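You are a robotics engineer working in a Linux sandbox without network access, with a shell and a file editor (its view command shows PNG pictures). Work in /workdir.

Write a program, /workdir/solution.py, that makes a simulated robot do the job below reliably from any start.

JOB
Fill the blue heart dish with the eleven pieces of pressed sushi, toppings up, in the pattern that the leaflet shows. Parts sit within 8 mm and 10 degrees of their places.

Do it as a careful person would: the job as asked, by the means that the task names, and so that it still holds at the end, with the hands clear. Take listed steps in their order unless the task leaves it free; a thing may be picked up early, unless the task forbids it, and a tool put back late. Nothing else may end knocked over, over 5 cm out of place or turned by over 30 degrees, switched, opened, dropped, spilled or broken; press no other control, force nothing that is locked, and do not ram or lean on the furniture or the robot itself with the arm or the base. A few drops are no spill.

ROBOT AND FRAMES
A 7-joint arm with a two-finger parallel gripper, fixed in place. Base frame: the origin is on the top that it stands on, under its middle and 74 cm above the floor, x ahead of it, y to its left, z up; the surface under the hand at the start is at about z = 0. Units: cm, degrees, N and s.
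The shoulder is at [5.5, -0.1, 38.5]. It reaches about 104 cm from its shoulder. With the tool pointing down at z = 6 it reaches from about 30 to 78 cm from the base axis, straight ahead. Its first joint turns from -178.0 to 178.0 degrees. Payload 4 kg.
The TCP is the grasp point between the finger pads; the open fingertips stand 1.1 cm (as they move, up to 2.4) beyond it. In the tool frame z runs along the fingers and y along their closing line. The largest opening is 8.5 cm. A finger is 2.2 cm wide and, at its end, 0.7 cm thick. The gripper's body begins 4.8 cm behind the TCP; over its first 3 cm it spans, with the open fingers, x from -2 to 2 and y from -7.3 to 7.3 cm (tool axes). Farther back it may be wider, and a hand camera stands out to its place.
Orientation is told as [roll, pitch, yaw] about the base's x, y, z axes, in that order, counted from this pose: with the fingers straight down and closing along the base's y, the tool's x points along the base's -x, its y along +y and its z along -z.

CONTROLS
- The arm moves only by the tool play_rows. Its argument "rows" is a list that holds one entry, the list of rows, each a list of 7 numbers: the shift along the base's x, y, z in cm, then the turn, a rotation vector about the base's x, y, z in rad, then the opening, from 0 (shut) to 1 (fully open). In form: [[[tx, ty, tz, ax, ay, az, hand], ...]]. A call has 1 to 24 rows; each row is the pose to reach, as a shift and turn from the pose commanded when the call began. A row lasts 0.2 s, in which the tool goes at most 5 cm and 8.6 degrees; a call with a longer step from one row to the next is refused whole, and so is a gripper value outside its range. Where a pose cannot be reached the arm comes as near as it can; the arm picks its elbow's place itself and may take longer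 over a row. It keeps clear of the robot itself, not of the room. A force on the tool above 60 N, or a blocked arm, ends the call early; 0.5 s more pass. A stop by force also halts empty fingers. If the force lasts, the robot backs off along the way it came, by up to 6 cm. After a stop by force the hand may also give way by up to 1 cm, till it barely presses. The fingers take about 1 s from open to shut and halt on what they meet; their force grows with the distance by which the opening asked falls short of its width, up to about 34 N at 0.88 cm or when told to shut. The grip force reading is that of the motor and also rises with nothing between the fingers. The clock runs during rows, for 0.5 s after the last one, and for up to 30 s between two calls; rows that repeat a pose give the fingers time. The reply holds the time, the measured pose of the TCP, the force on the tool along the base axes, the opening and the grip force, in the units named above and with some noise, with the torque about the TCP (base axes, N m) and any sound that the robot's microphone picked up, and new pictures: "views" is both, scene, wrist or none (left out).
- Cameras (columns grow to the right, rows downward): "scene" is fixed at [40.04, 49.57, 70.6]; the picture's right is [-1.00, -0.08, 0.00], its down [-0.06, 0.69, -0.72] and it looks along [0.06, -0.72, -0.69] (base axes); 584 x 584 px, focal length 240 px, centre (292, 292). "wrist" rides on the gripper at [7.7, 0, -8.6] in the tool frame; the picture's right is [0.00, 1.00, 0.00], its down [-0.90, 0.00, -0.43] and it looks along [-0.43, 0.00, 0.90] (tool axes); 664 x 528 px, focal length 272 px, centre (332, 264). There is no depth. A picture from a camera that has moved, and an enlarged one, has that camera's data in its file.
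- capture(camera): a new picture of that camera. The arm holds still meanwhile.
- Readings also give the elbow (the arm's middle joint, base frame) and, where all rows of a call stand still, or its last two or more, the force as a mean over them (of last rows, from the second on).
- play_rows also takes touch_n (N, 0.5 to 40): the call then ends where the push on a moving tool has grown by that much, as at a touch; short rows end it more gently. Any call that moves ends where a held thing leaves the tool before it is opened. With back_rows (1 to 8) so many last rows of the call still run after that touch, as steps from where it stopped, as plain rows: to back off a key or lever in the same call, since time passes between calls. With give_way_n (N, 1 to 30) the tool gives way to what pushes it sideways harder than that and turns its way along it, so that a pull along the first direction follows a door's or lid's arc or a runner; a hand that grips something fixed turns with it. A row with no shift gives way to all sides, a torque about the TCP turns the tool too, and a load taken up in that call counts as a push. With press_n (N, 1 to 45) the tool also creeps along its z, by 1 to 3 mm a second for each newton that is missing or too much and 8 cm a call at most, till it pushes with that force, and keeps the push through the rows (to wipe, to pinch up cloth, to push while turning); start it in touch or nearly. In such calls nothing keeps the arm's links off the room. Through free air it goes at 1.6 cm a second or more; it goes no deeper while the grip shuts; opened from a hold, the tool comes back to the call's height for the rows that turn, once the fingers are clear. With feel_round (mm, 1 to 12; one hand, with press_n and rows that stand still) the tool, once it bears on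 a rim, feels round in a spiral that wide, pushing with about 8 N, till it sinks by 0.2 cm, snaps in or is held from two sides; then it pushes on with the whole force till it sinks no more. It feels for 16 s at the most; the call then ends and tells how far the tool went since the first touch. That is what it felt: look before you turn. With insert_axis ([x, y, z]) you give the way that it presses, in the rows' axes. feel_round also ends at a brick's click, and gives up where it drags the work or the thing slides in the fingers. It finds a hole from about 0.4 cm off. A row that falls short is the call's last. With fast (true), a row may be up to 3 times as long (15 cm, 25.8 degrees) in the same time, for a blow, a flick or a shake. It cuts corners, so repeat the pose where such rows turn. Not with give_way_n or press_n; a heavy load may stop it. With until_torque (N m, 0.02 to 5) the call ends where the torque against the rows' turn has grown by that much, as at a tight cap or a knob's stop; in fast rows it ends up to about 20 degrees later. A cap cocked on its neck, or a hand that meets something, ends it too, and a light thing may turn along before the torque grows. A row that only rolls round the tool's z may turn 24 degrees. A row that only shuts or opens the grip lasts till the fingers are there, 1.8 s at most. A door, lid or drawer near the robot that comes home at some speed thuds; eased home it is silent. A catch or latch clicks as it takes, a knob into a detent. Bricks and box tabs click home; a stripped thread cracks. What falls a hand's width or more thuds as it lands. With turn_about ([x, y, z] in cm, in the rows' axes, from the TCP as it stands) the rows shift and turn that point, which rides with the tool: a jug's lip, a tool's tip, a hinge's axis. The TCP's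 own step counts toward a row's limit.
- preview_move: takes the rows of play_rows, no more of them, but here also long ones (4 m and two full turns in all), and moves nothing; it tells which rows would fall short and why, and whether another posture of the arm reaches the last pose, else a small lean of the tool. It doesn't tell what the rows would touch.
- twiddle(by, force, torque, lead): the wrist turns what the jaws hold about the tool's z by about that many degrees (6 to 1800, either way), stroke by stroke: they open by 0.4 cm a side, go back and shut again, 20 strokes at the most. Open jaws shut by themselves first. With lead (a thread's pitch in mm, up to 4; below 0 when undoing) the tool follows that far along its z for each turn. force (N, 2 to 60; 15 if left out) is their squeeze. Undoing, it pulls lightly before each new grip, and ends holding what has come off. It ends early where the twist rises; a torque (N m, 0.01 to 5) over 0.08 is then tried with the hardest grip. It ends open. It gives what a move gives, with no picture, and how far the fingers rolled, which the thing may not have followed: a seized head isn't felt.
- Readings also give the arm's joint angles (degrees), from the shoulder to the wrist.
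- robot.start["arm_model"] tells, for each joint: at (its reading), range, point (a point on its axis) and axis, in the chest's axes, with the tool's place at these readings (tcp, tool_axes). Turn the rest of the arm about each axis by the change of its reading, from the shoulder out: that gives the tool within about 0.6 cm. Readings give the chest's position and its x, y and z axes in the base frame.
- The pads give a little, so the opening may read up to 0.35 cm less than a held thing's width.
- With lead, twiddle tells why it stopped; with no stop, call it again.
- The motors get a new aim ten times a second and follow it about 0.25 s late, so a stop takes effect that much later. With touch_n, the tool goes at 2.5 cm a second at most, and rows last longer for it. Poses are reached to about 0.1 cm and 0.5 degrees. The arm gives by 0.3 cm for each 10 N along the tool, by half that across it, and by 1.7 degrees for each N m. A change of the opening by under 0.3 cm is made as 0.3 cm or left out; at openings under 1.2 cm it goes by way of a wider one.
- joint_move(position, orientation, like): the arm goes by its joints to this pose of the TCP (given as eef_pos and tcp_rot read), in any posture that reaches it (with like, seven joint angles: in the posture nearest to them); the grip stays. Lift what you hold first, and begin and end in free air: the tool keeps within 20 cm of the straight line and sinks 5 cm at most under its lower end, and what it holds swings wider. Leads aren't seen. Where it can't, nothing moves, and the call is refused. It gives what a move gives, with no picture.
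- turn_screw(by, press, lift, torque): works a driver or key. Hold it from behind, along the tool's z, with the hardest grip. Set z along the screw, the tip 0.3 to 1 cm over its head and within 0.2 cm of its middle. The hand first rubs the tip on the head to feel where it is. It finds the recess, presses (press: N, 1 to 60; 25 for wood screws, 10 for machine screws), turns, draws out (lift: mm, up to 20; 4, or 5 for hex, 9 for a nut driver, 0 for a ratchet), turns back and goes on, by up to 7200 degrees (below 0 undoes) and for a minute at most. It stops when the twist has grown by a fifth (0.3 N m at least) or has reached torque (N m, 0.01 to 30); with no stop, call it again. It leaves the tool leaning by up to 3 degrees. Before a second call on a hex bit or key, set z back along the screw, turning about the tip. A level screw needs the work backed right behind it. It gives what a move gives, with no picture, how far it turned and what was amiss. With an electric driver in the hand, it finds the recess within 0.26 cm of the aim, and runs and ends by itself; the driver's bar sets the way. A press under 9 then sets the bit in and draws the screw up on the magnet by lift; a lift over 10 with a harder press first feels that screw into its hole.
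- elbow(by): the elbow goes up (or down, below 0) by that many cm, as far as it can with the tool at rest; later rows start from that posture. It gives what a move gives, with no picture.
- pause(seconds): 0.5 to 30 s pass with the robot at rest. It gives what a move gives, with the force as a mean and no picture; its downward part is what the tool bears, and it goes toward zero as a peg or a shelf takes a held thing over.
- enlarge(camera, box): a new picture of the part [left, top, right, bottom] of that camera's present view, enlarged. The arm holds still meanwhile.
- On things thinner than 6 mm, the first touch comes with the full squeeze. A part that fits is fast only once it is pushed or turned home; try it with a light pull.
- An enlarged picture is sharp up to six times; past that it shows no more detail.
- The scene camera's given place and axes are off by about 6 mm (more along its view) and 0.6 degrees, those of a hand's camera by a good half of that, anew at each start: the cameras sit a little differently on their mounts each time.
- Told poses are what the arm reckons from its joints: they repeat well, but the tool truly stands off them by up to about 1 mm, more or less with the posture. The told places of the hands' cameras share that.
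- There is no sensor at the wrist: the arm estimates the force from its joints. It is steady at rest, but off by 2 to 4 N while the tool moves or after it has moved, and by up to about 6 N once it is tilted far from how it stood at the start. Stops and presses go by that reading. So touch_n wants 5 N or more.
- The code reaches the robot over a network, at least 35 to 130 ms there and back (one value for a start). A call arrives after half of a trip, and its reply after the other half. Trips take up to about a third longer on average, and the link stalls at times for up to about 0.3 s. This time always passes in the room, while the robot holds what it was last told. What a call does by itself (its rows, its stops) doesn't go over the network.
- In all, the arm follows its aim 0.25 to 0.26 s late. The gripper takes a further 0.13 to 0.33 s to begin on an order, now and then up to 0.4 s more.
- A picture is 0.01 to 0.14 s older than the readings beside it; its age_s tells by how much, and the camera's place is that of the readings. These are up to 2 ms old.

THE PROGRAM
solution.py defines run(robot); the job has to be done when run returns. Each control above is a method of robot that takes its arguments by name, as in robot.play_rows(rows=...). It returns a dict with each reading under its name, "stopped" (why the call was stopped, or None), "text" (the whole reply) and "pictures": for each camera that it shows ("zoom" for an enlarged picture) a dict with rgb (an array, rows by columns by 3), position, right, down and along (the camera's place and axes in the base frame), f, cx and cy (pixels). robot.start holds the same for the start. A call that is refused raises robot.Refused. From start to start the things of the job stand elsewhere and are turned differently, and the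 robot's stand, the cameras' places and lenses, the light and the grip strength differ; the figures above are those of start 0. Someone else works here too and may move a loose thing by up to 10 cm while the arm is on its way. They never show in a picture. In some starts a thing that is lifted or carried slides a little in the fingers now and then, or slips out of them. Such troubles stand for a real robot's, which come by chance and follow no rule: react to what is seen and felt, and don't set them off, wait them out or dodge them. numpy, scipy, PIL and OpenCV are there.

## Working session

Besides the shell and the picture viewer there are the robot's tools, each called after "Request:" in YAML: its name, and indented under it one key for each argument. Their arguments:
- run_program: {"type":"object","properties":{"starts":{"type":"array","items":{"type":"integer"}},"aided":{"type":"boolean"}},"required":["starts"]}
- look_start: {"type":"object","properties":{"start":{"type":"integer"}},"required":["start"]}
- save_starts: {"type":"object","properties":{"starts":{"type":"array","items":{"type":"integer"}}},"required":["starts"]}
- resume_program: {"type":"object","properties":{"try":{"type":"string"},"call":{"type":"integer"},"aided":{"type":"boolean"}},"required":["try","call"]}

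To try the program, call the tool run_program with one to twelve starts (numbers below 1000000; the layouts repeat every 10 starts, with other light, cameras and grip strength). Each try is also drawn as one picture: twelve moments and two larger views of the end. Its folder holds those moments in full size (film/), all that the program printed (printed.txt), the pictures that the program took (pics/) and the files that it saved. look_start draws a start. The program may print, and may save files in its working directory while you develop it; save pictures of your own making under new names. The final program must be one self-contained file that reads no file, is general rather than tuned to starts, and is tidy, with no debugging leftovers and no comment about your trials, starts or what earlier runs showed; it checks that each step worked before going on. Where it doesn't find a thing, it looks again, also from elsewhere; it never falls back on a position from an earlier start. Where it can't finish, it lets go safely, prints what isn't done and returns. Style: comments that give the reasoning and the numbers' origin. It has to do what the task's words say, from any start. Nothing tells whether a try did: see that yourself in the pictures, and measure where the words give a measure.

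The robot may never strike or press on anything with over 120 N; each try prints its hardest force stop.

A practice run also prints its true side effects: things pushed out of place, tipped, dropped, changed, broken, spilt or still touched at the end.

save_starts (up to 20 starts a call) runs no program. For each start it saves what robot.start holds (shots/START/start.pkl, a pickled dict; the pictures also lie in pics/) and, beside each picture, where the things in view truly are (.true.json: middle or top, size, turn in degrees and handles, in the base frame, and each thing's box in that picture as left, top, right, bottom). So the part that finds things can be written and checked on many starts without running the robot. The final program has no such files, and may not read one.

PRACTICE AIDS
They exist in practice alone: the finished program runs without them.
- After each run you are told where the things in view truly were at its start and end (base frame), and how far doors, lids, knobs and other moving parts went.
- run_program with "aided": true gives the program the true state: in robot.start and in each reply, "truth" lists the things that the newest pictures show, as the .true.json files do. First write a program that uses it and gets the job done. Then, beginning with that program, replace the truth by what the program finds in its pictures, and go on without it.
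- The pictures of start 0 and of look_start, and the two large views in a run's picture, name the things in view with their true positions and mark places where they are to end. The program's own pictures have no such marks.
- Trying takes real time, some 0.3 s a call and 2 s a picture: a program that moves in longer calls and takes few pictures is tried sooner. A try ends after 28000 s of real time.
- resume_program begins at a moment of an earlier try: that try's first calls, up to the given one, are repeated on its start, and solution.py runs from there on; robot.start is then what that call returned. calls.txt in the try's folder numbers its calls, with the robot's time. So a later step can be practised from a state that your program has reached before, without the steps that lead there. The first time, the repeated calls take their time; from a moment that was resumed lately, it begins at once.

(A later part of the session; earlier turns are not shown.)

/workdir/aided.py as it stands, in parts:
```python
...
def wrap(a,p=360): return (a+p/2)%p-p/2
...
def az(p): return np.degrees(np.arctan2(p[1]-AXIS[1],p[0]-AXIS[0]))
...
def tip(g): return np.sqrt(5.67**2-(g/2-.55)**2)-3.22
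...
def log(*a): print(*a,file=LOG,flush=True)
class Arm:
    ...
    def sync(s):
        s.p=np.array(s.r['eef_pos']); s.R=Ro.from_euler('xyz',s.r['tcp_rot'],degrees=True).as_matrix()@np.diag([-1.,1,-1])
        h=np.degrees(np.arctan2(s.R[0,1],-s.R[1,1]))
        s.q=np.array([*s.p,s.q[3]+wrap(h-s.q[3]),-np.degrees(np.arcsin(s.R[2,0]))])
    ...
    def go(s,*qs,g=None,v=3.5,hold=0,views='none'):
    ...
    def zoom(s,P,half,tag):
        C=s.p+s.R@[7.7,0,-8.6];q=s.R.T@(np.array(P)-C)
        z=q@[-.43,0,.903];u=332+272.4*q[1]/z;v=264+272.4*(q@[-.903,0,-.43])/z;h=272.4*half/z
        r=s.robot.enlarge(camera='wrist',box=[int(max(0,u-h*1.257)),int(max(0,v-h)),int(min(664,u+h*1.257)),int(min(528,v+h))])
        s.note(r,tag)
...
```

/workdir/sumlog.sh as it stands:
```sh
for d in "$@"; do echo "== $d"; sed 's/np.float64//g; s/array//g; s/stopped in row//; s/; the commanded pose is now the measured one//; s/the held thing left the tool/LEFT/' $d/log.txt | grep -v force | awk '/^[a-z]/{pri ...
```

```bash
cd /workdir; bash sumlog.sh runs/012*
```

```text
== runs/012_start0

salmon h135 p0: MOVED {'name': 'salmon sushi fan' 'centre': [55.1 -0.4 1.6] 'size': [4.7 4.7 2.3] 'yaw': -121.0 'ti tries w=4.52 4.58:4.64/0.1/0.1 4.55:4.51/0.7/0.4 4.52:4.51/0.5/0.0 4.49:4.51/0.1/0.1 h 0.0 [-22.16 -5.95] -3.97 107.0 0 LOST {'name': 'salmon sushi fan' 'centre': [7.8 -23.4 1.6] 'size': [4.7 4.7 2.3] 'yaw': -58.0 'tilt [{'name': 'salmon sushi fan' 'centre': [55.1 -0.5 1.6] 'size': [4.7 4.7 2.3] 'yaw': -121.0 'tilt': 0 
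salmon h-45 p4: tries w=4.52 4.58:4.64/0.0/0.0 4.55:4.51/0.4/0.4 4.52:4.51/0.0/0.0 4.49:4.51/0.0/0.1 h 0.0 [18.03 4.64] -4.0 -136.0 0 LOST {'name': 'salmon sushi fan' 'centre': [55.1 -0.5 1.6] 'size': [4.7 4.7 2.3] 'yaw': -121.0 'til [{'name': 'salmon sushi fan' 'centre': [55.1 -0.5 1.6] 'size': [4.7 4.7 2.3] 'yaw': -121.0 'tilt': 0 
tuna h135 p0: tries w=4.52 4.49:4.51/0.0/0.1 4.46:4.44/0.5/0.2 4.43:4.49/0.4/0.8 4.40:4.40/1.1/0.9 h 0.5 [ 0.04 -0.06] 0.03 0.0 1 placed [-0.05 -0.05] 0.0 0 [0.8 3.1]
tuna h135 p0: tries w=4.52 4.52:4.60/0.0/0.0 4.49:4.51/0.5/0.1 4.46:4.51/0.5/0.1 4.43:4.44/1.0/0.9 h 0.4 [-0.08 -0.06] -0.07 1.0 1 placed [-0.06 -0.07] 0.0 0 [0.8 3.1]
cucumber h180 p0: tries w=3.10 3.02:3.08/0.8/0.7 h 0.1 [2.14 1.74] -3.57 14.0 0 LOST {'name': 'cucumber sushi bar' 'centre': [29.8 -10.4 2.0] 'size': [6.4 3.1 2.3] 'yaw': 119.0 't [{'name': 'cucumber sushi bar' 'centre': [29.8 -10.4 2.0] 'size': [6.4 3.1 2.3] 'yaw': 119.0 'tilt': 0
cucumber h0 p0: tries w=3.10 3.02:3.08/0.9/1.2 h 0.9 [-0.02 0. ] -0.07 0.0 0 placed [-0.13 -0.09] -1.0 26 [0.7 5.8]
radish h90 p8: tries w=3.10 3.02:3.08/1.5/1.2 h 0.5 [-0.03 0.01] -0.14 0.0 0 placed [-0.05 -0.54] -23.0 52 [0.6 5.3]
nori h180 p0: tries w=3.10 3.02:3.04/0.9/0.6 h 0.6 [-0.11 -0.1 ] -0.07 0.0 0 placed [-0.08 0.11] 0.0 0 [3.1 5.4]
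egg h180 p0: tries w=3.10 3.02:3.08/1.1/0.8 h 0.9 [0.1  0.02] -0.07 0.0 0 placed [-0.02 0. ] 0.0 0 [3.1 5.4]
egg h90 p0: tries w=3.10 3.02:3.08/0.6/0.6 h 0.7 [0.07 0.12] -0.17 0.0 0 placed [ 0.05 -0.14] 0.0 0 [0.8 3.1]
radish h90 p0: tries w=3.10 3.02:3.12/1.1/0.7 h 0.9 [-0.01 -0.07] -0.17 0.0 1 placed [0.09 0.06] 1.0 0 [3.9 6.2]
== runs/012_start3

salmon h135 p0: tries w=4.52 4.49:4.56/0.2/0.1 4.46:4.48/0.0/0.6 4.43:4.48/0.4/0.3 4.40:4.44/0.6/0.2 h 0.1 [ 0.07 -0.06] -0.07 0.0 1 placed [-0.04 -0.04] -3.0 0 [0.8 3.1]
salmon h-30 p14: tries w=4.55 4.55:4.60/0.0/0.0 4.52:4.52/0.2/0.5 4.49:4.52/0.0/0.1 4.46:4.48/0.8/0.3 h 0.1 [-11.08 -8.9 ] -3.69 177.0 0 LOST {'name': 'salmon sushi fan' 'centre': [30.6 -11.6 2.0] 'size': [4.7 4.7 2.3] 'yaw': 171.0 'til [{'name': 'salmon sushi fan' 'centre': [30.6 -11.6 2.0] 'size': [4.7 4.7 2.3] 'yaw': 171.0 'tilt': 0 
tuna h135 p0: tries w=4.52 4.55:4.60/0.0/0.2 4.52:4.52/0.6/0.8 4.49:4.52/0.1/0.6 4.46:4.48/0.4/0.4 h 0.5 [-0.08 0.07] -0.27 0.0 1 placed [0.01 0.13] 1.0 0 [0.8 3.1]
tuna h135 p0: tries w=4.52 4.52:4.56/0.0/0.1 4.49:4.48/0.6/1.0 4.46:4.52/0.4/0.5 4.43:4.44/0.7/0.6 h 0.5 [0.05 0.04] -0.07 0.0 1 placed [ 0.08 -0.14] 0.0 0 [0.8 3.1]
cucumber h180 p0: tries w=3.10 3.02:3.08/1.0/1.1 h 0.2 [6.41 5.05] -2.67 48.0 20 LOST {'name': 'cucumber sushi bar' 'centre': [36.8 -0.8 2.9] 'size': [6.4 3.1 2.3] 'yaw': 132.0 'ti [{'name': 'cucumber sushi bar' 'centre': [36.8 -0.8 2.9] 'size': [6.4 3.1 2.3] 'yaw': 132.0 'tilt': 20
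cucumber h0 p0: tries w=3.10 3.02:3.04/0.9/0.7 h 1.0 [ 0.03 -0.05] -0.17 0.0 4 placed [ 0.45 -0.02] -1.0 19 [3.0 6.2]
radish h90 p0: tries w=3.10 3.02:3.08/0.5/0.7 h 1.1 [-0.01 0.01] 0.03 0.0 0 placed [-0.02 0.09] 0.0 0 [0.8 3.1]
nori h180 p0: tries w=3.10 3.02:3.12/0.7/1.6 h 0.7 [-0.  0.08] 0.03 0.0 0 placed [0.31 0.03] 0.0 0 [3.9 6.2]
egg h180 p0: tries w=3.10 3.02:3.12/0.8/1.2 h 0.3 [-0.04 -0. ] -0.17 0.0 2 placed [0.16 0.48] -2.0 51 [1.5 6.2]
egg h90 p0: tries w=3.10 3.02:3.04/1.0/1.1 h 0.3 [-0.31 0.14] 0.63 0.0 6 placed [0.15 0.1 ] 0.0 1 [3.9 6.2]
radish h180 p0: tries w=3.10 3.02:3.08/1.0/0.8 h 0.4 [0.05 0.05] -0.17 0.0 1 placed [ 0.45 -0.01] 1.0 54 [2.0 5.9]
== runs/012_start4

salmon h135 p0: tries w=4.52 4.58:4.63/0.2/0.1 4.55:4.51/0.2/0.6 4.52:4.51/0.1/0.0 4.49:4.51/0.1/0.1 h 0.1 [-20.73 -0.77] -3.97 105.0 0 LOST {'name': 'salmon sushi fan' 'centre': [16.7 -14.5 1.6] 'size': [4.7 4.7 2.3] 'yaw': -52.0 'til [{'name': 'salmon sushi fan' 'centre': [56.4 4.5 1.6] 'size': [4.7 4.7 2.3] 'yaw': -128.0 'tilt': 0 '
salmon h-45 p16: tries w=4.52 4.52:4.56/0.0/0.0 4.49:4.49/0.7/0.1 4.46:4.51/0.5/0.6 4.43:4.44/0.1/0.4 h 0.0 [21.25 0.06] -4.11 -151.0 0 LOST {'name': 'salmon sushi fan' 'centre': [56.4 4.5 1.6] 'size': [4.7 4.7 2.3] 'yaw': -128.0 'tilt [{'name': 'salmon sushi fan' 'centre': [56.4 4.5 1.6] 'size': [4.7 4.7 2.3] 'yaw': -128.0 'tilt': 0 '
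tuna h135 p0: tries w=4.52 4.61:4.68/1.7/1.5 4.58:4.63/1.0/0.4 4.55:4.56/0.4/0.4 h 0.1 [-13.39 -26.25] -3.97 -65.0 0 LOST {'name': 'tuna sushi fan' 'centre': [21.1 -33.0 1.6] 'size': [4.7 4.7 2.3] 'yaw': -132.0 'tilt [{'name': 'tuna sushi fan' 'centre': [21.1 -33.0 1.6] 'size': [4.7 4.7 2.3] 'yaw': -132.0 'tilt': 0 '
tuna h135 p0: tries w=4.52 4.40:4.44/0.2/0.0 4.37:4.37/0.8/0.6 4.34:4.37/0.7/0.6 4.31:4.28/0.4/0.1 h 0.1 [16.97 23.42] -3.97 25.0 0 LOST {'name': 'tuna sushi fan' 'centre': [54.1 23.2 1.6] 'size': [4.7 4.7 2.3] 'yaw': -42.0 'tilt': [{'name': 'tuna sushi fan' 'centre': [21.0 -32.5 1.6] 'size': [4.7 4.7 2.3] 'yaw': -128.0 'tilt': 0 '
cucumber h0 p10: tries w=3.10 3.02:3.04/0.5/0.3 h 0.2 [-15.81 -19.11] -4.06 21.0 0 LOST {'name': 'cucumber sushi bar' 'centre': [11.0 -22.9 1.6] 'size': [6.4 3.1 2.3] 'yaw': -46.0 't [{'name': 'cucumber sushi bar' 'centre': [51.3 11.3 1.6] 'size': [6.4 3.1 2.3] 'yaw': -133.0 'tilt': 0
cucumber h180 p2: tries w=3.10 3.02:3.08/1.4/0.8 h 0.1 [22.36 7.91] -3.99 29.0 0 LOST {'name': 'cucumber sushi bar' 'centre': [51.9 10.9 1.6] 'size': [6.4 3.1 2.3] 'yaw': -128.0 't [{'name': 'cucumber sushi bar' 'centre': [51.9 10.9 1.6] 'size': [6.4 3.1 2.3] 'yaw': -128.0 'tilt': 0
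radish h90 p12: tries w=3.10 3.02:3.08/1.5/0.9 h 0.0 [ 3.7  -25.62] -4.07 -71.0 0 LOST {'name': 'radish sushi square' 'centre': [28.6 -24.7 1.6] 'size': [3.1 3.1 2.3] 'yaw': -138.0 [{'name': 'radish sushi square' 'centre': [64.1 11.7 1.6] 'size': [3.1 3.1 2.3] 'yaw': -129.0 'tilt': 
nori h180 p4: tries w=3.10 3.02:2.92/1.7/1.5 STOP 199.9 12: LEFT 2.88 0.2 h 0.1 [12.64 8.1 ] -4.4 23.0 0 LOST {'name': 'nori sushi square' 'centre': [41.8 7.3 1.2] 'size': [3.1 3.1 2.3] 'yaw': -134.0 'til [{'name': 'nori sushi square' 'centre': [41.8 7.3 1.2] 'size': [3.1 3.1 2.3] 'yaw': -134.0 'tilt': 0 
egg h180 p0: tries w=3.10 3.02:3.08/1.5/1.1 h 1.2 [ 0.09 -0.04] 0.03 0.0 0 placed [-0. -0.11] -1.0 0 [0.8 3.1]
egg h90 p0: tries w=3.10 3.02:3.04/1.0/0.7 h 1.2 [-0.02 -0.04] -0.07 0.0 0 placed [ 0.03 -0.04] 0.0 0 [0.8 3.1]
radish h180 p0: tries w=3.10 3.02:3.04/0.5/0.9 h 0.4 [0.14 0.02] -0.07 0.0 0 placed [-0. 0.04] 1.0 0 [0.8 3.1]
== runs/012_start7

salmon h135 p0: tries w=4.52 4.58:4.64/0.1/0.1 4.55:4.51/0.2/0.4 4.52:4.51/0.4/0.3 4.49:4.51/0.1/0.1 h 0.1 [-19.85 -5.1 ] -3.97 132.0 0 LOST {'name': 'salmon sushi fan' 'centre': [13.0 -16.6 1.6] 'size': [4.7 4.7 2.3] 'yaw': -48.0 'til [{'name': 'salmon sushi fan' 'centre': [55.9 5.2 1.6] 'size': [4.7 4.7 2.3] 'yaw': -131.0 'tilt': 0 '
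salmon h-45 p14: STOP 68.8 1: LEFT 4.4 0.3 tries w=4.52 4.46:4.48/0.3/0.3 4.43:4.48/1.0/0.5 4.40:4.40/1.1/0.4 4.37:4.35/11.2/0.8 h 0.5 [0.  0.05] 0.01 0.0 0 placed [ 0.15 -0.1 ] -1.0 0 [0.8 3.1]
tuna h135 p0: tries w=4.52 4.52:4.56/0.0/0.1 4.49:4.48/0.7/0.3 4.46:4.48/0.1/0.2 4.43:4.51/0.1/0.6 h 0.9 [-0.12 -0. ] -0.17 0.0 1 placed [ 0. -0.02] 1.0 0 [0.8 3.1]
tuna h135 p0: tries w=4.52 4.55:4.61/0.0/0.1 4.52:4.51/0.7/0.4 4.49:4.51/0.8/0.4 4.46:4.45/0.8/0.6 h 0.7 [-0.1  -0.08] -0.07 0.0 1 placed [-0.12 0. ] 0.0 0 [0.8 3.1]
cucumber h180 p0: tries w=3.10 3.02:3.07/0.7/1.1 h 0.1 [19.  17.67] -3.97 132.0 0 LOST {'name': 'cucumber sushi bar' 'centre': [51.0 11.9 1.6] 'size': [6.4 3.1 2.3] 'yaw': -138.0 't [{'name': 'cucumber sushi bar' 'centre': [51.0 11.9 1.6] 'size': [6.4 3.1 2.3] 'yaw': -138.0 'tilt': 0
cucumber h0 p0: tries w=3.10 3.02:3.07/0.6/0.6 h 1.5 [-0.07 0.1 ] -0.67 0.0 1 placed [0.2 0.03] 1.0 0 [0.8 3.1]
radish h90 p0: tries w=3.10 3.02:3.07/1.1/0.9 h 1.0 [ 0.01 -0.01] -0.17 0.0 1 placed [-0.09 0.01] 0.0 0 [0.8 3.1]
nori h180 p0: tries w=3.10 3.02:3.07/1.1/0.6 h 0.8 [0.06 0.04] -0.07 0.0 0 placed [-0.04 -0.04] 0.0 0 [0.8 3.1]
egg h180 p0: tries w=3.10 3.02:3.01/1.2/0.7 h 0.6 [-0.04 0.07] -0.07 0.0 0 placed [ 0.03 -0.04] 0.0 0 [0.8 3.1]
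egg h90 p0: tries w=3.10 3.02:3.04/1.4/0.8 h 1.4 [-0.07 0.14] -0.17 0.0 0 placed [0.06 0.03] -1.0 0 [0.8 3.1]
radish h180 p0: tries w=3.10 3.02:3.04/0.4/1.0 h 0.7 [-0.17 0.07] -0.07 0.0 0 placed [0.03 0.03] 0.0 0 [0.8 3.1]
```

```bash
cd /workdir && ls && cat aided.py
```

```text
aided.py
an.py
armlib.py
devlib.py
geo1.py
m.png
m0.png
m1.png
mont.py
pics
runs
shots
solution.py
start0
sumlog.sh
x.npy
import json
import numpy as np
from scipy.spatial.transform import Rotation as Ro
AXIS=np.array([6.0,0]); 
def unit(a): a=np.radians(a); return np.array([np.cos(a),np.sin(a)])
def wrap(a,p=360): return (a+p/2)%p-p/2
def turn(v,a): c,s=unit(a); return np.array([c*v[0]-s*v[1],s*v[0]+c*v[1]])
def az(p): return np.degrees(np.arctan2(p[1]-AXIS[1],p[0]-AXIS[0]))
def axes(h,pitch): return Ro.from_euler('ZY',[h,pitch],degrees=True).as_matrix()@np.diag([1.,-1,-1])
def tip(g): return np.sqrt(5.67**2-(g/2-.55)**2)-3.22
def wrist_r(q): return np.linalg.norm(q[:2]+31*np.sin(np.radians(q[4]))*unit(q[3])-AXIS)
LOG=open('log.txt','w'); TR=open('truth.jsonl','w')
def log(*a): print(*a,file=LOG,flush=True)
class Arm:
    def __init__(s,robot):
        s.robot=robot; s.r=robot.start; s.g=8.5; s.n=0
        s.q=np.array([*s.r['eef_pos'],az(s.r['eef_pos'])+s.r['joint angles'][6],0]); s.sync()
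    def sync(s):
        s.p=np.array(s.r['eef_pos']); s.R=Ro.from_euler('xyz',s.r['tcp_rot'],degrees=True).as_matrix()@np.diag([-1.,1,-1])
        h=np.degrees(np.arctan2(s.R[0,1],-s.R[1,1]))
        s.q=np.array([*s.p,s.q[3]+wrap(h-s.q[3]),-np.degrees(np.arcsin(s.R[2,0]))])
    def row(s,q,g): return [*(q[:3]-s.p),*Ro.from_matrix(axes(q[3],q[4])@s.R.T).as_rotvec(),g/8.5]
    def path(s,a,b,v):
        n=int(max(np.linalg.norm(b[:3]-a[:3])/v,np.linalg.norm(b[3:]-a[3:])/8))+1
        out=[]
        for k in range(1,n+1):
            q=a+(b-a)*k/n
            if k<n:
                w=q[:2]+31*np.sin(np.radians(q[4]))*unit(q[3])-AXIS; r=np.linalg.norm(w)
                if r<24.8: q[:2]+=w/r*(24.8-r)
            out.append(q)
        return out
    def go(s,*qs,g=None,v=3.5,hold=0,views='none'):
        g=s.g if g is None else g
        for attempt in range(4):
            P=[];a=s.q
            for b in qs: b=np.array(b,float); P+=s.path(a,b,v); a=b
            P+=[P[-1]]*hold
            while P:
                c,P=P[:20],P[20:]
                s.r=s.robot.play_rows(rows=[[s.row(q,g) for q in c]],views='none' if P else views); s.g=g
                if s.r['stopped']:
                    log('   STOP',s.r['t'],s.r['stopped'],s.r['finger_gap'],s.r['grasp_force']); s.sync(); qs=qs[-1:]; break
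                s.q=c[-1]; s.p=s.q[:3]; s.R=axes(*s.q[3:])
            else: break
        e=np.array(s.r['eef_pos'])-qs[-1][:3]
        if np.linalg.norm(e)>.2: log('   off',e.round(2),s.r['text'][:200].replace('\n','|'))
        if views!='none': s.note(s.r,'full')
        return s.r
    def note(s,r,tag):
        s.truth=r['truth']; p=list(r['pictures'].values())[0]
        print(json.dumps(dict(tag=tag,t=s.r['t'],pos=list(map(float,p['position'])),f=p['f'],eef=s.r['eef_pos'],rot=s.r['tcp_rot'],gap=s.r['finger_gap'],truth=r['truth'])),file=TR,flush=True)
    def zoom(s,P,half,tag):
        C=s.p+s.R@[7.7,0,-8.6];q=s.R.T@(np.array(P)-C)
        z=q@[-.43,0,.903];u=332+272.4*q[1]/z;v=264+272.4*(q@[-.903,0,-.43])/z;h=272.4*half/z
        r=s.robot.enlarge(camera='wrist',box=[int(max(0,u-h*1.257)),int(max(0,v-h)),int(min(664,u+h*1.257)),int(min(528,v+h))])
        s.note(r,tag)
SL=[('salmon',(9.9+2.45+.08,2.5-.12),-90),('salmon',(2.5-.12,9.9+2.45+.08),90),('tuna',(9.9+2.45+.08,7.4+.05),0),('tuna',(7.4+.05,9.9+2.45+.08),0),
    ('cucumber',(6.7,1.53),0),('cucumber',(1.53,6.7),90),('radish',(1.62,1.62),0),('nori',(4.87,4.87),0),('egg',(8.3,4.87),0),('egg',(4.87,8.3),0),('radish',(8.3,8.3),0)]
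def dish(tr):
    d=[t for t in tr if t['name']=='heart dish'][0]
    return np.array(d['centre'][:2])-7.68*unit(d['yaw']+90),d['yaw']+45
def grasps(kind):
    if kind in('salmon','tuna'):
        for th in (45,30,60,15,75):
            # closing line through the apex's rounding centre
            w=5.3-.55*sum(unit(th)); c=np.array([-1.9,-1.9])+unit(th)*(w/2-.45)+turn([0,1],th)*(45-th)/60
            for sd in (90,-90): yield c,th+sd,w,abs(th-45)/15
    else:
        for h in ((0,180) if kind=='cucumber' else (0,90,180,270)): yield np.zeros(2),h,3.1,0
def pose(xy,yaw,g,pitch,zt,w):
    c=xy+turn(g[0],yaw); a=az(c); h=a+wrap(yaw+g[1]-a)
    R=axes(h,pitch); p=np.array([*c,zt+1.1*abs(np.sin(np.radians(pitch)))])-R[:,2]*(tip(w)-.0)
    p[:2]-=.4*np.tan(np.radians(pitch))*unit(h)
    return np.array([*p,h,pitch])
def run(robot):
    a=Arm(robot); D=float(DEPTH)
    a.go([*a.q[:2],max(32,a.q[2]),a.q[3],0])
    known={}
    views=[-60,-20,20]
    if az(a.q)>-20: views=views[::-1]
    sd=-90 if a.q[3]<az(a.q) else 90
    for z in views:
        a.go([*(AXIS+33*unit(z)),31,z+sd,0],views='wrist',v=4.5)
        for t in a.truth: known[(t['name'],round(t['centre'][0]),round(t['centre'][1]))]=t
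    for t in robot.start['truth']: known[(t['name'],round(t['centre'][0]),round(t['centre'][1]))]=t
    O,dy=dish(known.values())
    todo=[t for t in known.values() if any(k in t['name'] for k in('fan','bar','square'))]
    def look():
        c=O+turn([6.2,6.2],dy); h=az(c)+np.clip(a.q[3]-az(a.q),-100,100)
        q=np.array([*(c-4*unit(h)),15,h,0]); r=wrist_r(q)
        if r<26: q[:2]+=unit(az(q))*(26-r)
        a.go([*a.q[:2],max(a.q[2],8),*a.q[3:]],q); a.zoom([*c,2.3],11,'dish')
    look()
    for kind,uv,sy in SL:
        for attempt in range(3):
            O,dy=dish(a.truth)
            best=None
            for t in todo:
                if kind not in t['name']: continue
                for g in grasps(kind):
                    for sym in ([0] if kind in('salmon','tuna') else [0,180] if kind=='cucumber' else [0,90,180,270]):
                        for pitch in range(-18,19,2):
                            dd=D+.5*abs(np.sin(np.radians(pitch)))
                            p1=pose(np.array(t['centre'][:2]),t['yaw'],g,pitch,2.7-dd,g[2]); p2=pose(O+turn(uv,dy),dy+sy+sym,g,pitch,3.22,g[2])
                            cost=g[3]+abs(pitch)/2+sum(20*max(0,24.8-wrist_r(p))+(abs(p[3]-az(p))/90)**4+max(0,abs(p[3]-az(p))-50)*max(0,24-np.linalg.norm(p[:2]-AXIS))*.1 for p in(p1,p2))
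                            if best is None or cost<best[0]: best=(cost,t,g,sym,pitch,dd)
            cost,t,g,sym,pitch,dd=best
            log(kind,t['centre'],'cost %.1f'%cost,'h',g[1],'pitch',pitch)
            up=np.array([0,0,4,0,0])
            for k in range(3):
                p1=pose(np.array(t['centre'][:2]),t['yaw'],g,pitch,t['foot_top_z'][1]-dd,g[2])
                a.go([*a.q[:2],max(a.q[2],8),*a.q[3:]],p1+up,g=g[2]+1.8,views='wrist'); 
                c=[u for u in a.truth if u['name']==t['name']]
                if not c: log('   not seen'); break
                u=min(c,key=lambda u:np.linalg.norm(np.subtract(u['centre'],t['centre'])))
                mv=np.linalg.norm(np.subtract(u['centre'],t['centre'])); t.update(u)
                if mv<.15: break
                log('   MOVED',u)
            a.zoom([*t['centre'][:2],2.3],4.5,'pre '+kind)
            a.go(p1,v=2); tries=[]
            for gg in ([3.02,2.98] if g[2]<4 else g[2]+np.arange(.09,-.3,-.03)):
                a.go(p1,g=gg+.5); a.go(p1,g=gg); f=[a.r['grasp_force']]; f.append(a.go(p1)['grasp_force']); tries.append('%.2f:%.2f/%.1f/%.1f'%(gg,a.r['finger_gap'],*f))
                if (g[2]<4 and max(f)>.3) or (len(tries)>2 and max(float(x) for x in tries[-3].split('/')[1:])>.3): break
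            log('   tries w=%.2f'%g[2],*tries[-4:])
            log('   grip',a.r['finger_gap'],a.r['grasp_force'],np.round(a.r['elbow']))
            p2=pose(O+turn(uv,dy),dy+sy+sym,g,pitch,3.22,g[2])
            hov=p2+[0,0,2.4,0,0]
            a.go([*p1[:2],hov[2]+.5,*p1[3:]],hov+[0,0,.5,0,0],hov,v=3); a.zoom(a.p+a.R@[1,0,2.5],8,'hover '+kind)
            c=[u for u in a.truth if u['name']==t['name']]
            u=min(c,key=lambda u:np.linalg.norm(np.subtract(u['centre'],a.p+[0,0,-2.5]))) if c else None
            tg=O+turn(uv,dy)
            log('   hover',a.r['finger_gap'],a.r['grasp_force'],np.round(a.r['elbow']),u and (np.round(u['centre'][:2]-tg,2),round(u['centre'][2]-(1.55+hov[2]-p1[2]),2),round(wrap(u['yaw']-dy-sy-sym),1),u['tilt']))
            if u is None or u['centre'][2]<3.5:
                log('   LOST',u); a.go(a.q+[0,0,14,0,0],g=8.5,views='wrist'); log([u for u in a.truth if u['name']==t['name']]); todo.remove(t); look(); break
            O2,dy2=dish(a.truth)
            if np.linalg.norm(O2-O)>.15: log('   DISH MOVED',O2-O,dy2-dy); O,dy=O2,dy2; p2=pose(O+turn(uv,dy),dy+sy+sym,g,pitch,3.22,g[2]); a.go(p2+[0,0,2.2,0,0])
            elif u: p2[:2]-=np.array(u['centre'][:2])-tg; p2[3]-=wrap(u['yaw']-dy-sy-sym); a.go(p2+[0,0,2.2,0,0])
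            a.go(p2,v=.7); a.go(p2,g=g[2]+.8,hold=1); log('   force',a.r['wrist_force'])
            look(); todo.remove(t)
            O,dy=dish(a.truth);tg=O+turn(uv,dy)
            u=min([u for u in a.truth if u['name']==t['name']],key=lambda u:np.linalg.norm(np.subtract(u['centre'][:2],tg)))
            log('   placed',turn(u['centre'][:2]-tg,-dy).round(2),round(wrap(u['yaw']-dy-sy-sym),1),u['tilt'],u['foot_top_z'])
            break
DEPTH=1.1
```

```bash
cd /workdir && ls runs && cat armlib.py | head -5; cat sumlog.sh; cat runs/012_start0/log.txt | cut -c1-200 | head -70
```

```text
002_start0
003_start1
004_start1
005_start1
006_start1
007_start0
007_start2
007_start3
007_start4
007_start5
007_start6
007_start7
007_start8
007_start9
008_start4
009_start4
010_start4
011_start4
012_start0
012_start3
012_start4
012_start7
import json
import numpy as np
from scipy.spatial.transform import Rotation as Ro
AXIS=np.array([6.0,0]); 
def unit(a): a=np.radians(a); return np.array([np.cos(a),np.sin(a)])
for d in "$@"; do echo "== $d"; sed 's/np.float64//g; s/array//g; s/stopped in row//; s/; the commanded pose is now the measured one//; s/the held thing left the tool/LEFT/' $d/log.txt | grep -v force | awk '/^[a-z]/{printf "\n%s h%s p%s:",$1,$(NF-2),$NF;next} /grip/{next} /hover/{printf " h %s",$3; sub(/.*\] \(/,""); printf " %s",$0; next} {printf " %s",substr($0,1,110)}' | tr -s ' ' | tr -d '(),'; echo; done
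salmon [51.5, -3.1, 1.6] cost 0.0 h 135 pitch 0
   MOVED {'name': 'salmon sushi fan', 'centre': [55.1, -0.4, 1.6], 'size': [4.7, 4.7, 2.3], 'yaw': -121.0, 'tilt': 0, 'foot_top_z': [0.4, 2.7]}
   tries w=4.52 4.58:4.64/0.1/0.1 4.55:4.51/0.7/0.4 4.52:4.51/0.5/0.0 4.49:4.51/0.1/0.1
   grip 4.51 0.1 [ 40. -16.  57.]
   hover 4.51 0.0 [ 25. -21.  69.] (array([-22.16,  -5.95]), np.float64(-3.97), 107.0, 0)
   LOST {'name': 'salmon sushi fan', 'centre': [7.8, -23.4, 1.6], 'size': [4.7, 4.7, 2.3], 'yaw': -58.0, 'tilt': 0, 'foot_top_z': [0.4, 2.7]}
[{'name': 'salmon sushi fan', 'centre': [55.1, -0.5, 1.6], 'size': [4.7, 4.7, 2.3], 'yaw': -121.0, 'tilt': 0, 'foot_top_z': [0.4, 2.7]}, {'name': 'salmon sushi fan', 'centre': [7.8, -23.4, 1.6], 'size
salmon [7.8, -23.4, 1.6] cost 2.0 h -45 pitch 4
   tries w=4.52 4.58:4.64/0.0/0.0 4.55:4.51/0.4/0.4 4.52:4.51/0.0/0.0 4.49:4.51/0.0/0.1
   grip 4.51 0.1 [ 12. -32.  65.]
   hover 4.51 0.0 [ 32. -15.  68.] (array([18.03,  4.64]), np.float64(-4.0), -136.0, 0)
   LOST {'name': 'salmon sushi fan', 'centre': [55.1, -0.5, 1.6], 'size': [4.7, 4.7, 2.3], 'yaw': -121.0, 'tilt': 0, 'foot_top_z': [0.4, 2.7]}
[{'name': 'salmon sushi fan', 'centre': [55.1, -0.5, 1.6], 'size': [4.7, 4.7, 2.3], 'yaw': -121.0, 'tilt': 0, 'foot_top_z': [0.4, 2.7]}, {'name': 'salmon sushi fan', 'centre': [7.9, -23.4, 1.6], 'size
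tuna [47.8, 15.4, 1.6] cost 1.4 h 135 pitch 0
   tries w=4.52 4.49:4.51/0.0/0.1 4.46:4.44/0.5/0.2 4.43:4.49/0.4/0.8 4.40:4.40/1.1/0.9
   grip 4.4 0.9 [43. -7. 57.]
   hover 4.4 0.5 [ 22. -28.  65.] (array([ 0.04, -0.06]), np.float64(0.03), 0.0, 1)
   force [-1.8, 0.4, 1.6]
   placed [-0.05 -0.05] 0.0 0 [0.8, 3.1]
tuna [10.5, -42.2, 1.6] cost 1.2 h 135 pitch 0
   tries w=4.52 4.52:4.60/0.0/0.0 4.49:4.51/0.5/0.1 4.46:4.51/0.5/0.1 4.43:4.44/1.0/0.9
   grip 4.44 0.9 [ -3. -34.  62.]
   hover 4.44 0.4 [ 28. -23.  66.] (array([-0.08, -0.06]), np.float64(-0.07), 1.0, 1)
   force [0.6, -0.1, 2.0]
   placed [-0.06 -0.07] 0.0 0 [0.8, 3.1]
cucumber [46.0, 3.5, 1.6] cost 0.1 h 180 pitch 0
   tries w=3.10 3.02:3.08/0.8/0.7
   grip 3.08 0.7 [ 39. -12.  61.]
   hover 3.04 0.1 [ 31. -13.  70.] (array([2.14, 1.74]), np.float64(-3.57), 14.0, 0)
   LOST {'name': 'cucumber sushi bar', 'centre': [29.8, -10.4, 2.0], 'size': [6.4, 3.1, 2.3], 'yaw': 119.0, 'tilt': 0, 'foot_top_z': [0.8, 3.1]}
[{'name': 'cucumber sushi bar', 'centre': [29.8, -10.4, 2.0], 'size': [6.4, 3.1, 2.3], 'yaw': 119.0, 'tilt': 0, 'foot_top_z': [0.8, 3.1]}, {'name': 'cucumber sushi bar', 'centre': [1.1, -31.6, 1.6], '
cucumber [1.1, -31.6, 1.6] cost 0.1 h 0 pitch 0
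   tries w=3.10 3.02:3.08/0.9/1.2
   grip 3.08 1.2 [ -2. -31.  66.]
   hover 3.08 0.9 [ 29. -23.  65.] (array([-0.02,  0.  ]), np.float64(-0.07), 0.0, 0)
   force [-0.1, 0.0, 1.2]
   placed [-0.13 -0.09] -1.0 26 [0.7, 5.8]
radish [18.2, -35.2, 1.6] cost 4.0 h 90 pitch 8
   tries w=3.10 3.02:3.08/1.5/1.2
   grip 3.08 1.2 [  4. -36.  61.]
   hover 3.08 0.5 [ 29. -24.  65.] (array([-0.03,  0.01]), np.float64(-0.14), 0.0, 0)
   force [0.2, -1.0, 2.6]
   placed [-0.05 -0.54] -23.0 52 [0.6, 5.3]
nori [53.5, 10.2, 1.6] cost 0.1 h 180 pitch 0
   tries w=3.10 3.02:3.04/0.9/0.6
   grip 3.04 0.6 [ 43. -13.  54.]
   hover 3.04 0.6 [ 25. -25.  66.] (array([-0.11, -0.1 ]), np.float64(-0.07), 0.0, 0)
   force [0.8, -0.5, 2.9]
   placed [-0.08  0.11] 0.0 0 [3.1, 5.4]
egg [40.1, 8.4, 1.6] cost 0.0 h 180 pitch 0
   tries w=3.10 3.02:3.08/1.1/0.8
   grip 3.08 0.8 [ 41. -11.  60.]
   hover 3.08 0.9 [ 24. -26.  66.] (array([0.1 , 0.02]), np.float64(-0.07), 0.0, 0)
   force [-0.9, 0.3, 1.9]
   placed [-0.02  0.  ] 0.0 0 [3.1, 5.4]
egg [12.5, -29.7, 1.6] cost 0.1 h 90 pitch 0
   tries w=3.10 3.02:3.08/0.6/0.6
   grip 3.08 0.6 [  5. -32.  65.]
   hover 3.08 0.7 [ 28. -22.  66.] (array([0.07, 0.12]), np.float64(-0.17), 0.0, 0)
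   force [1.4, -1.8, 1.5]
   placed [ 0.05 -0.14] 0.0 0 [0.8, 3.1]
radish [58.8, 4.5, 1.6] cost 0.1 h 90 pitch 0
   tries w=3.10 3.02:3.12/1.1/0.7
   grip 3.12 0.7 [ 42. -10.  58.]
   hover 3.12 0.9 [ 26. -23.  67.] (array([-0.01, -0.07]), np.float64(-0.17), 0.0, 1)
   off [ 0.11 -0.1   0.14] t: 263.8|eef_pos: [34.74, -11.96, 5.72]|tcp_rot: [0.6, 0.2, -165.1]|wrist_force: [0.5, -0.8, 0.8]|mean force: [-0.09, -0.69, 2.17]|torque: [0.28, -0.03, -0.04]|finger_gap: 3
   force [0.5, -0.8, 0.8]
   placed [0.09 0.06] 1.0 0 [3.9, 6.2]
```

```bash
cd /workdir && sed -n '1,/^SL=/p' aided.py | head -n -1 > base.py && cat base.py > solution.py && cat >> solution.py <<'EOF'
def pose0(t,h,dd=1.1,w=3.1):
    c=np.array(t['centre'][:2]); a=az(c); h=a+wrap(t['yaw']+h-a,180)
    return np.array([*c,t['foot_top_z'][1]-dd+tip(w),h,0])
def find(a,t):
    a.zoom(a.p+a.R@[0,0,2.5],.5,'x')
    c=[u for u in a.truth if u['name']==t['name']]
    return min(c,key=lambda u:np.linalg.norm(np.subtract(u['centre'],t['centre']))) if c else None
def run(robot):
    a=Arm(robot)
    a.go([*a.q[:2],max(32,a.q[2]),a.q[3],0])
    a.go([45,8,30,10,0],views='wrist')
    for name in ('egg','radish','cucumber'):
        t=max([t for t in robot.start['truth']+a.truth if name in t['name'] and 'sushi' in t['name']],key=lambda t:t['centre'][0])
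        for force,by,lead in ((4,-6,-.1),(3,-30,-.1),(4,6,None)):
            p=pose0(t,0)
            a.go(p+[0,0,4,0,0],g=4.5); a.go(p,v=2)
            try:
                kw=dict(by=by,force=force)
                if lead: kw['lead']=lead
                r=robot.twiddle(**kw); log(name,kw,r['text'].replace('\n','|')[:700]); a.r=r; a.sync(); a.g=r['finger_gap']
            except robot.Refused as e: log('refused',e)
            u=find(a,t); log('  ->',u)
            a.go(p,g=4.5); a.go(p+[0,0,4,0,0]); t=find(a,t); log('  ->',t)
EOF
```

```text
(no output)
```

Request:
run_program:
  starts: [1]
  aided: true

```text
start 1: the program ran to its end; ended at 101 s after 66 calls; force stops 0; side effects: mo cucumber broken; mo radish broken; mo egg broken; picture: runs/013_start1/film.png
truly, at the start (base frame, cm): heart dish middle [34.6, 1.5, 1.1], turned -138.0 degrees; salmon sushi fan middle [57.3, 5.2, 1.6], turned -126.0 degrees; salmon sushi fan middle [13.6, -16.1, 1.6], turned -49.0 degrees; tuna sushi fan middle [19.0, -34.3, 1.6], turned -129.0 degrees; tuna sushi fan middle [53.8, 23.8, 1.6], turned -41.0 degrees; cucumber sushi bar middle [51.9, 11.9, 1.6], turned -132.0 degrees; cucumber sushi bar middle [8.1, -25.2, 1.6], turned -43.0 degrees; radish sushi square middle [64.6, 12.7, 1.6], turned -128.0 degrees; radish sushi square middle [25.6, -26.3, 1.6], turned -135.0 degrees; egg sushi square middle [46.0, 16.9, 1.6], turned -146.0 degrees; egg sushi square middle [19.2, -21.7, 1.6], turned -117.0 degrees; nori sushi square middle [59.4, 18.5, 1.6], turned -133.0 degrees; brown sushi tray middle [16.1, -25.0, 0.7], turned -129.0 degrees; sushi heart leaflet middle [57.8, -20.7, 13.3], turned -135.0 degrees
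truly, at the end (base frame, cm): heart dish middle [34.6, 1.5, 1.1], turned -138.0 degrees; salmon sushi fan middle [57.3, 5.2, 1.6], turned -126.0 degrees; salmon sushi fan middle [13.6, -16.1, 1.6], turned -49.0 degrees; tuna sushi fan middle [19.0, -34.3, 1.6], turned -129.0 degrees; tuna sushi fan middle [53.8, 23.8, 1.6], turned -41.0 degrees; cucumber sushi bar middle [51.8, 11.9, 1.6], turned -103.0 degrees; cucumber sushi bar middle [8.1, -25.2, 1.6], turned -43.0 degrees; radish sushi square middle [64.6, 12.9, 1.6], turned -96.0 degrees; radish sushi square middle [25.6, -26.3, 1.6], turned -135.0 degrees; egg sushi square middle [46.0, 16.9, 1.6], turned -116.0 degrees; egg sushi square middle [19.2, -21.7, 1.6], turned -117.0 degrees; nori sushi square middle [59.4, 18.5, 1.6], turned -133.0 degrees; steel sushi tray middle [55.3, 14.8, 0.7], turned -136.0 degrees; napkin middle [68.4, 31.4, 2.3], its own corners [[67.9, 29.7, 0.1], [76.0, 26.1, 0.2], [65.6, 36.9, 5.3], [64.8, 41.1, 0.1]], 15% lying open; sushi heart leaflet middle [57.8, -20.7, 13.3], turned -135.0 degrees
```

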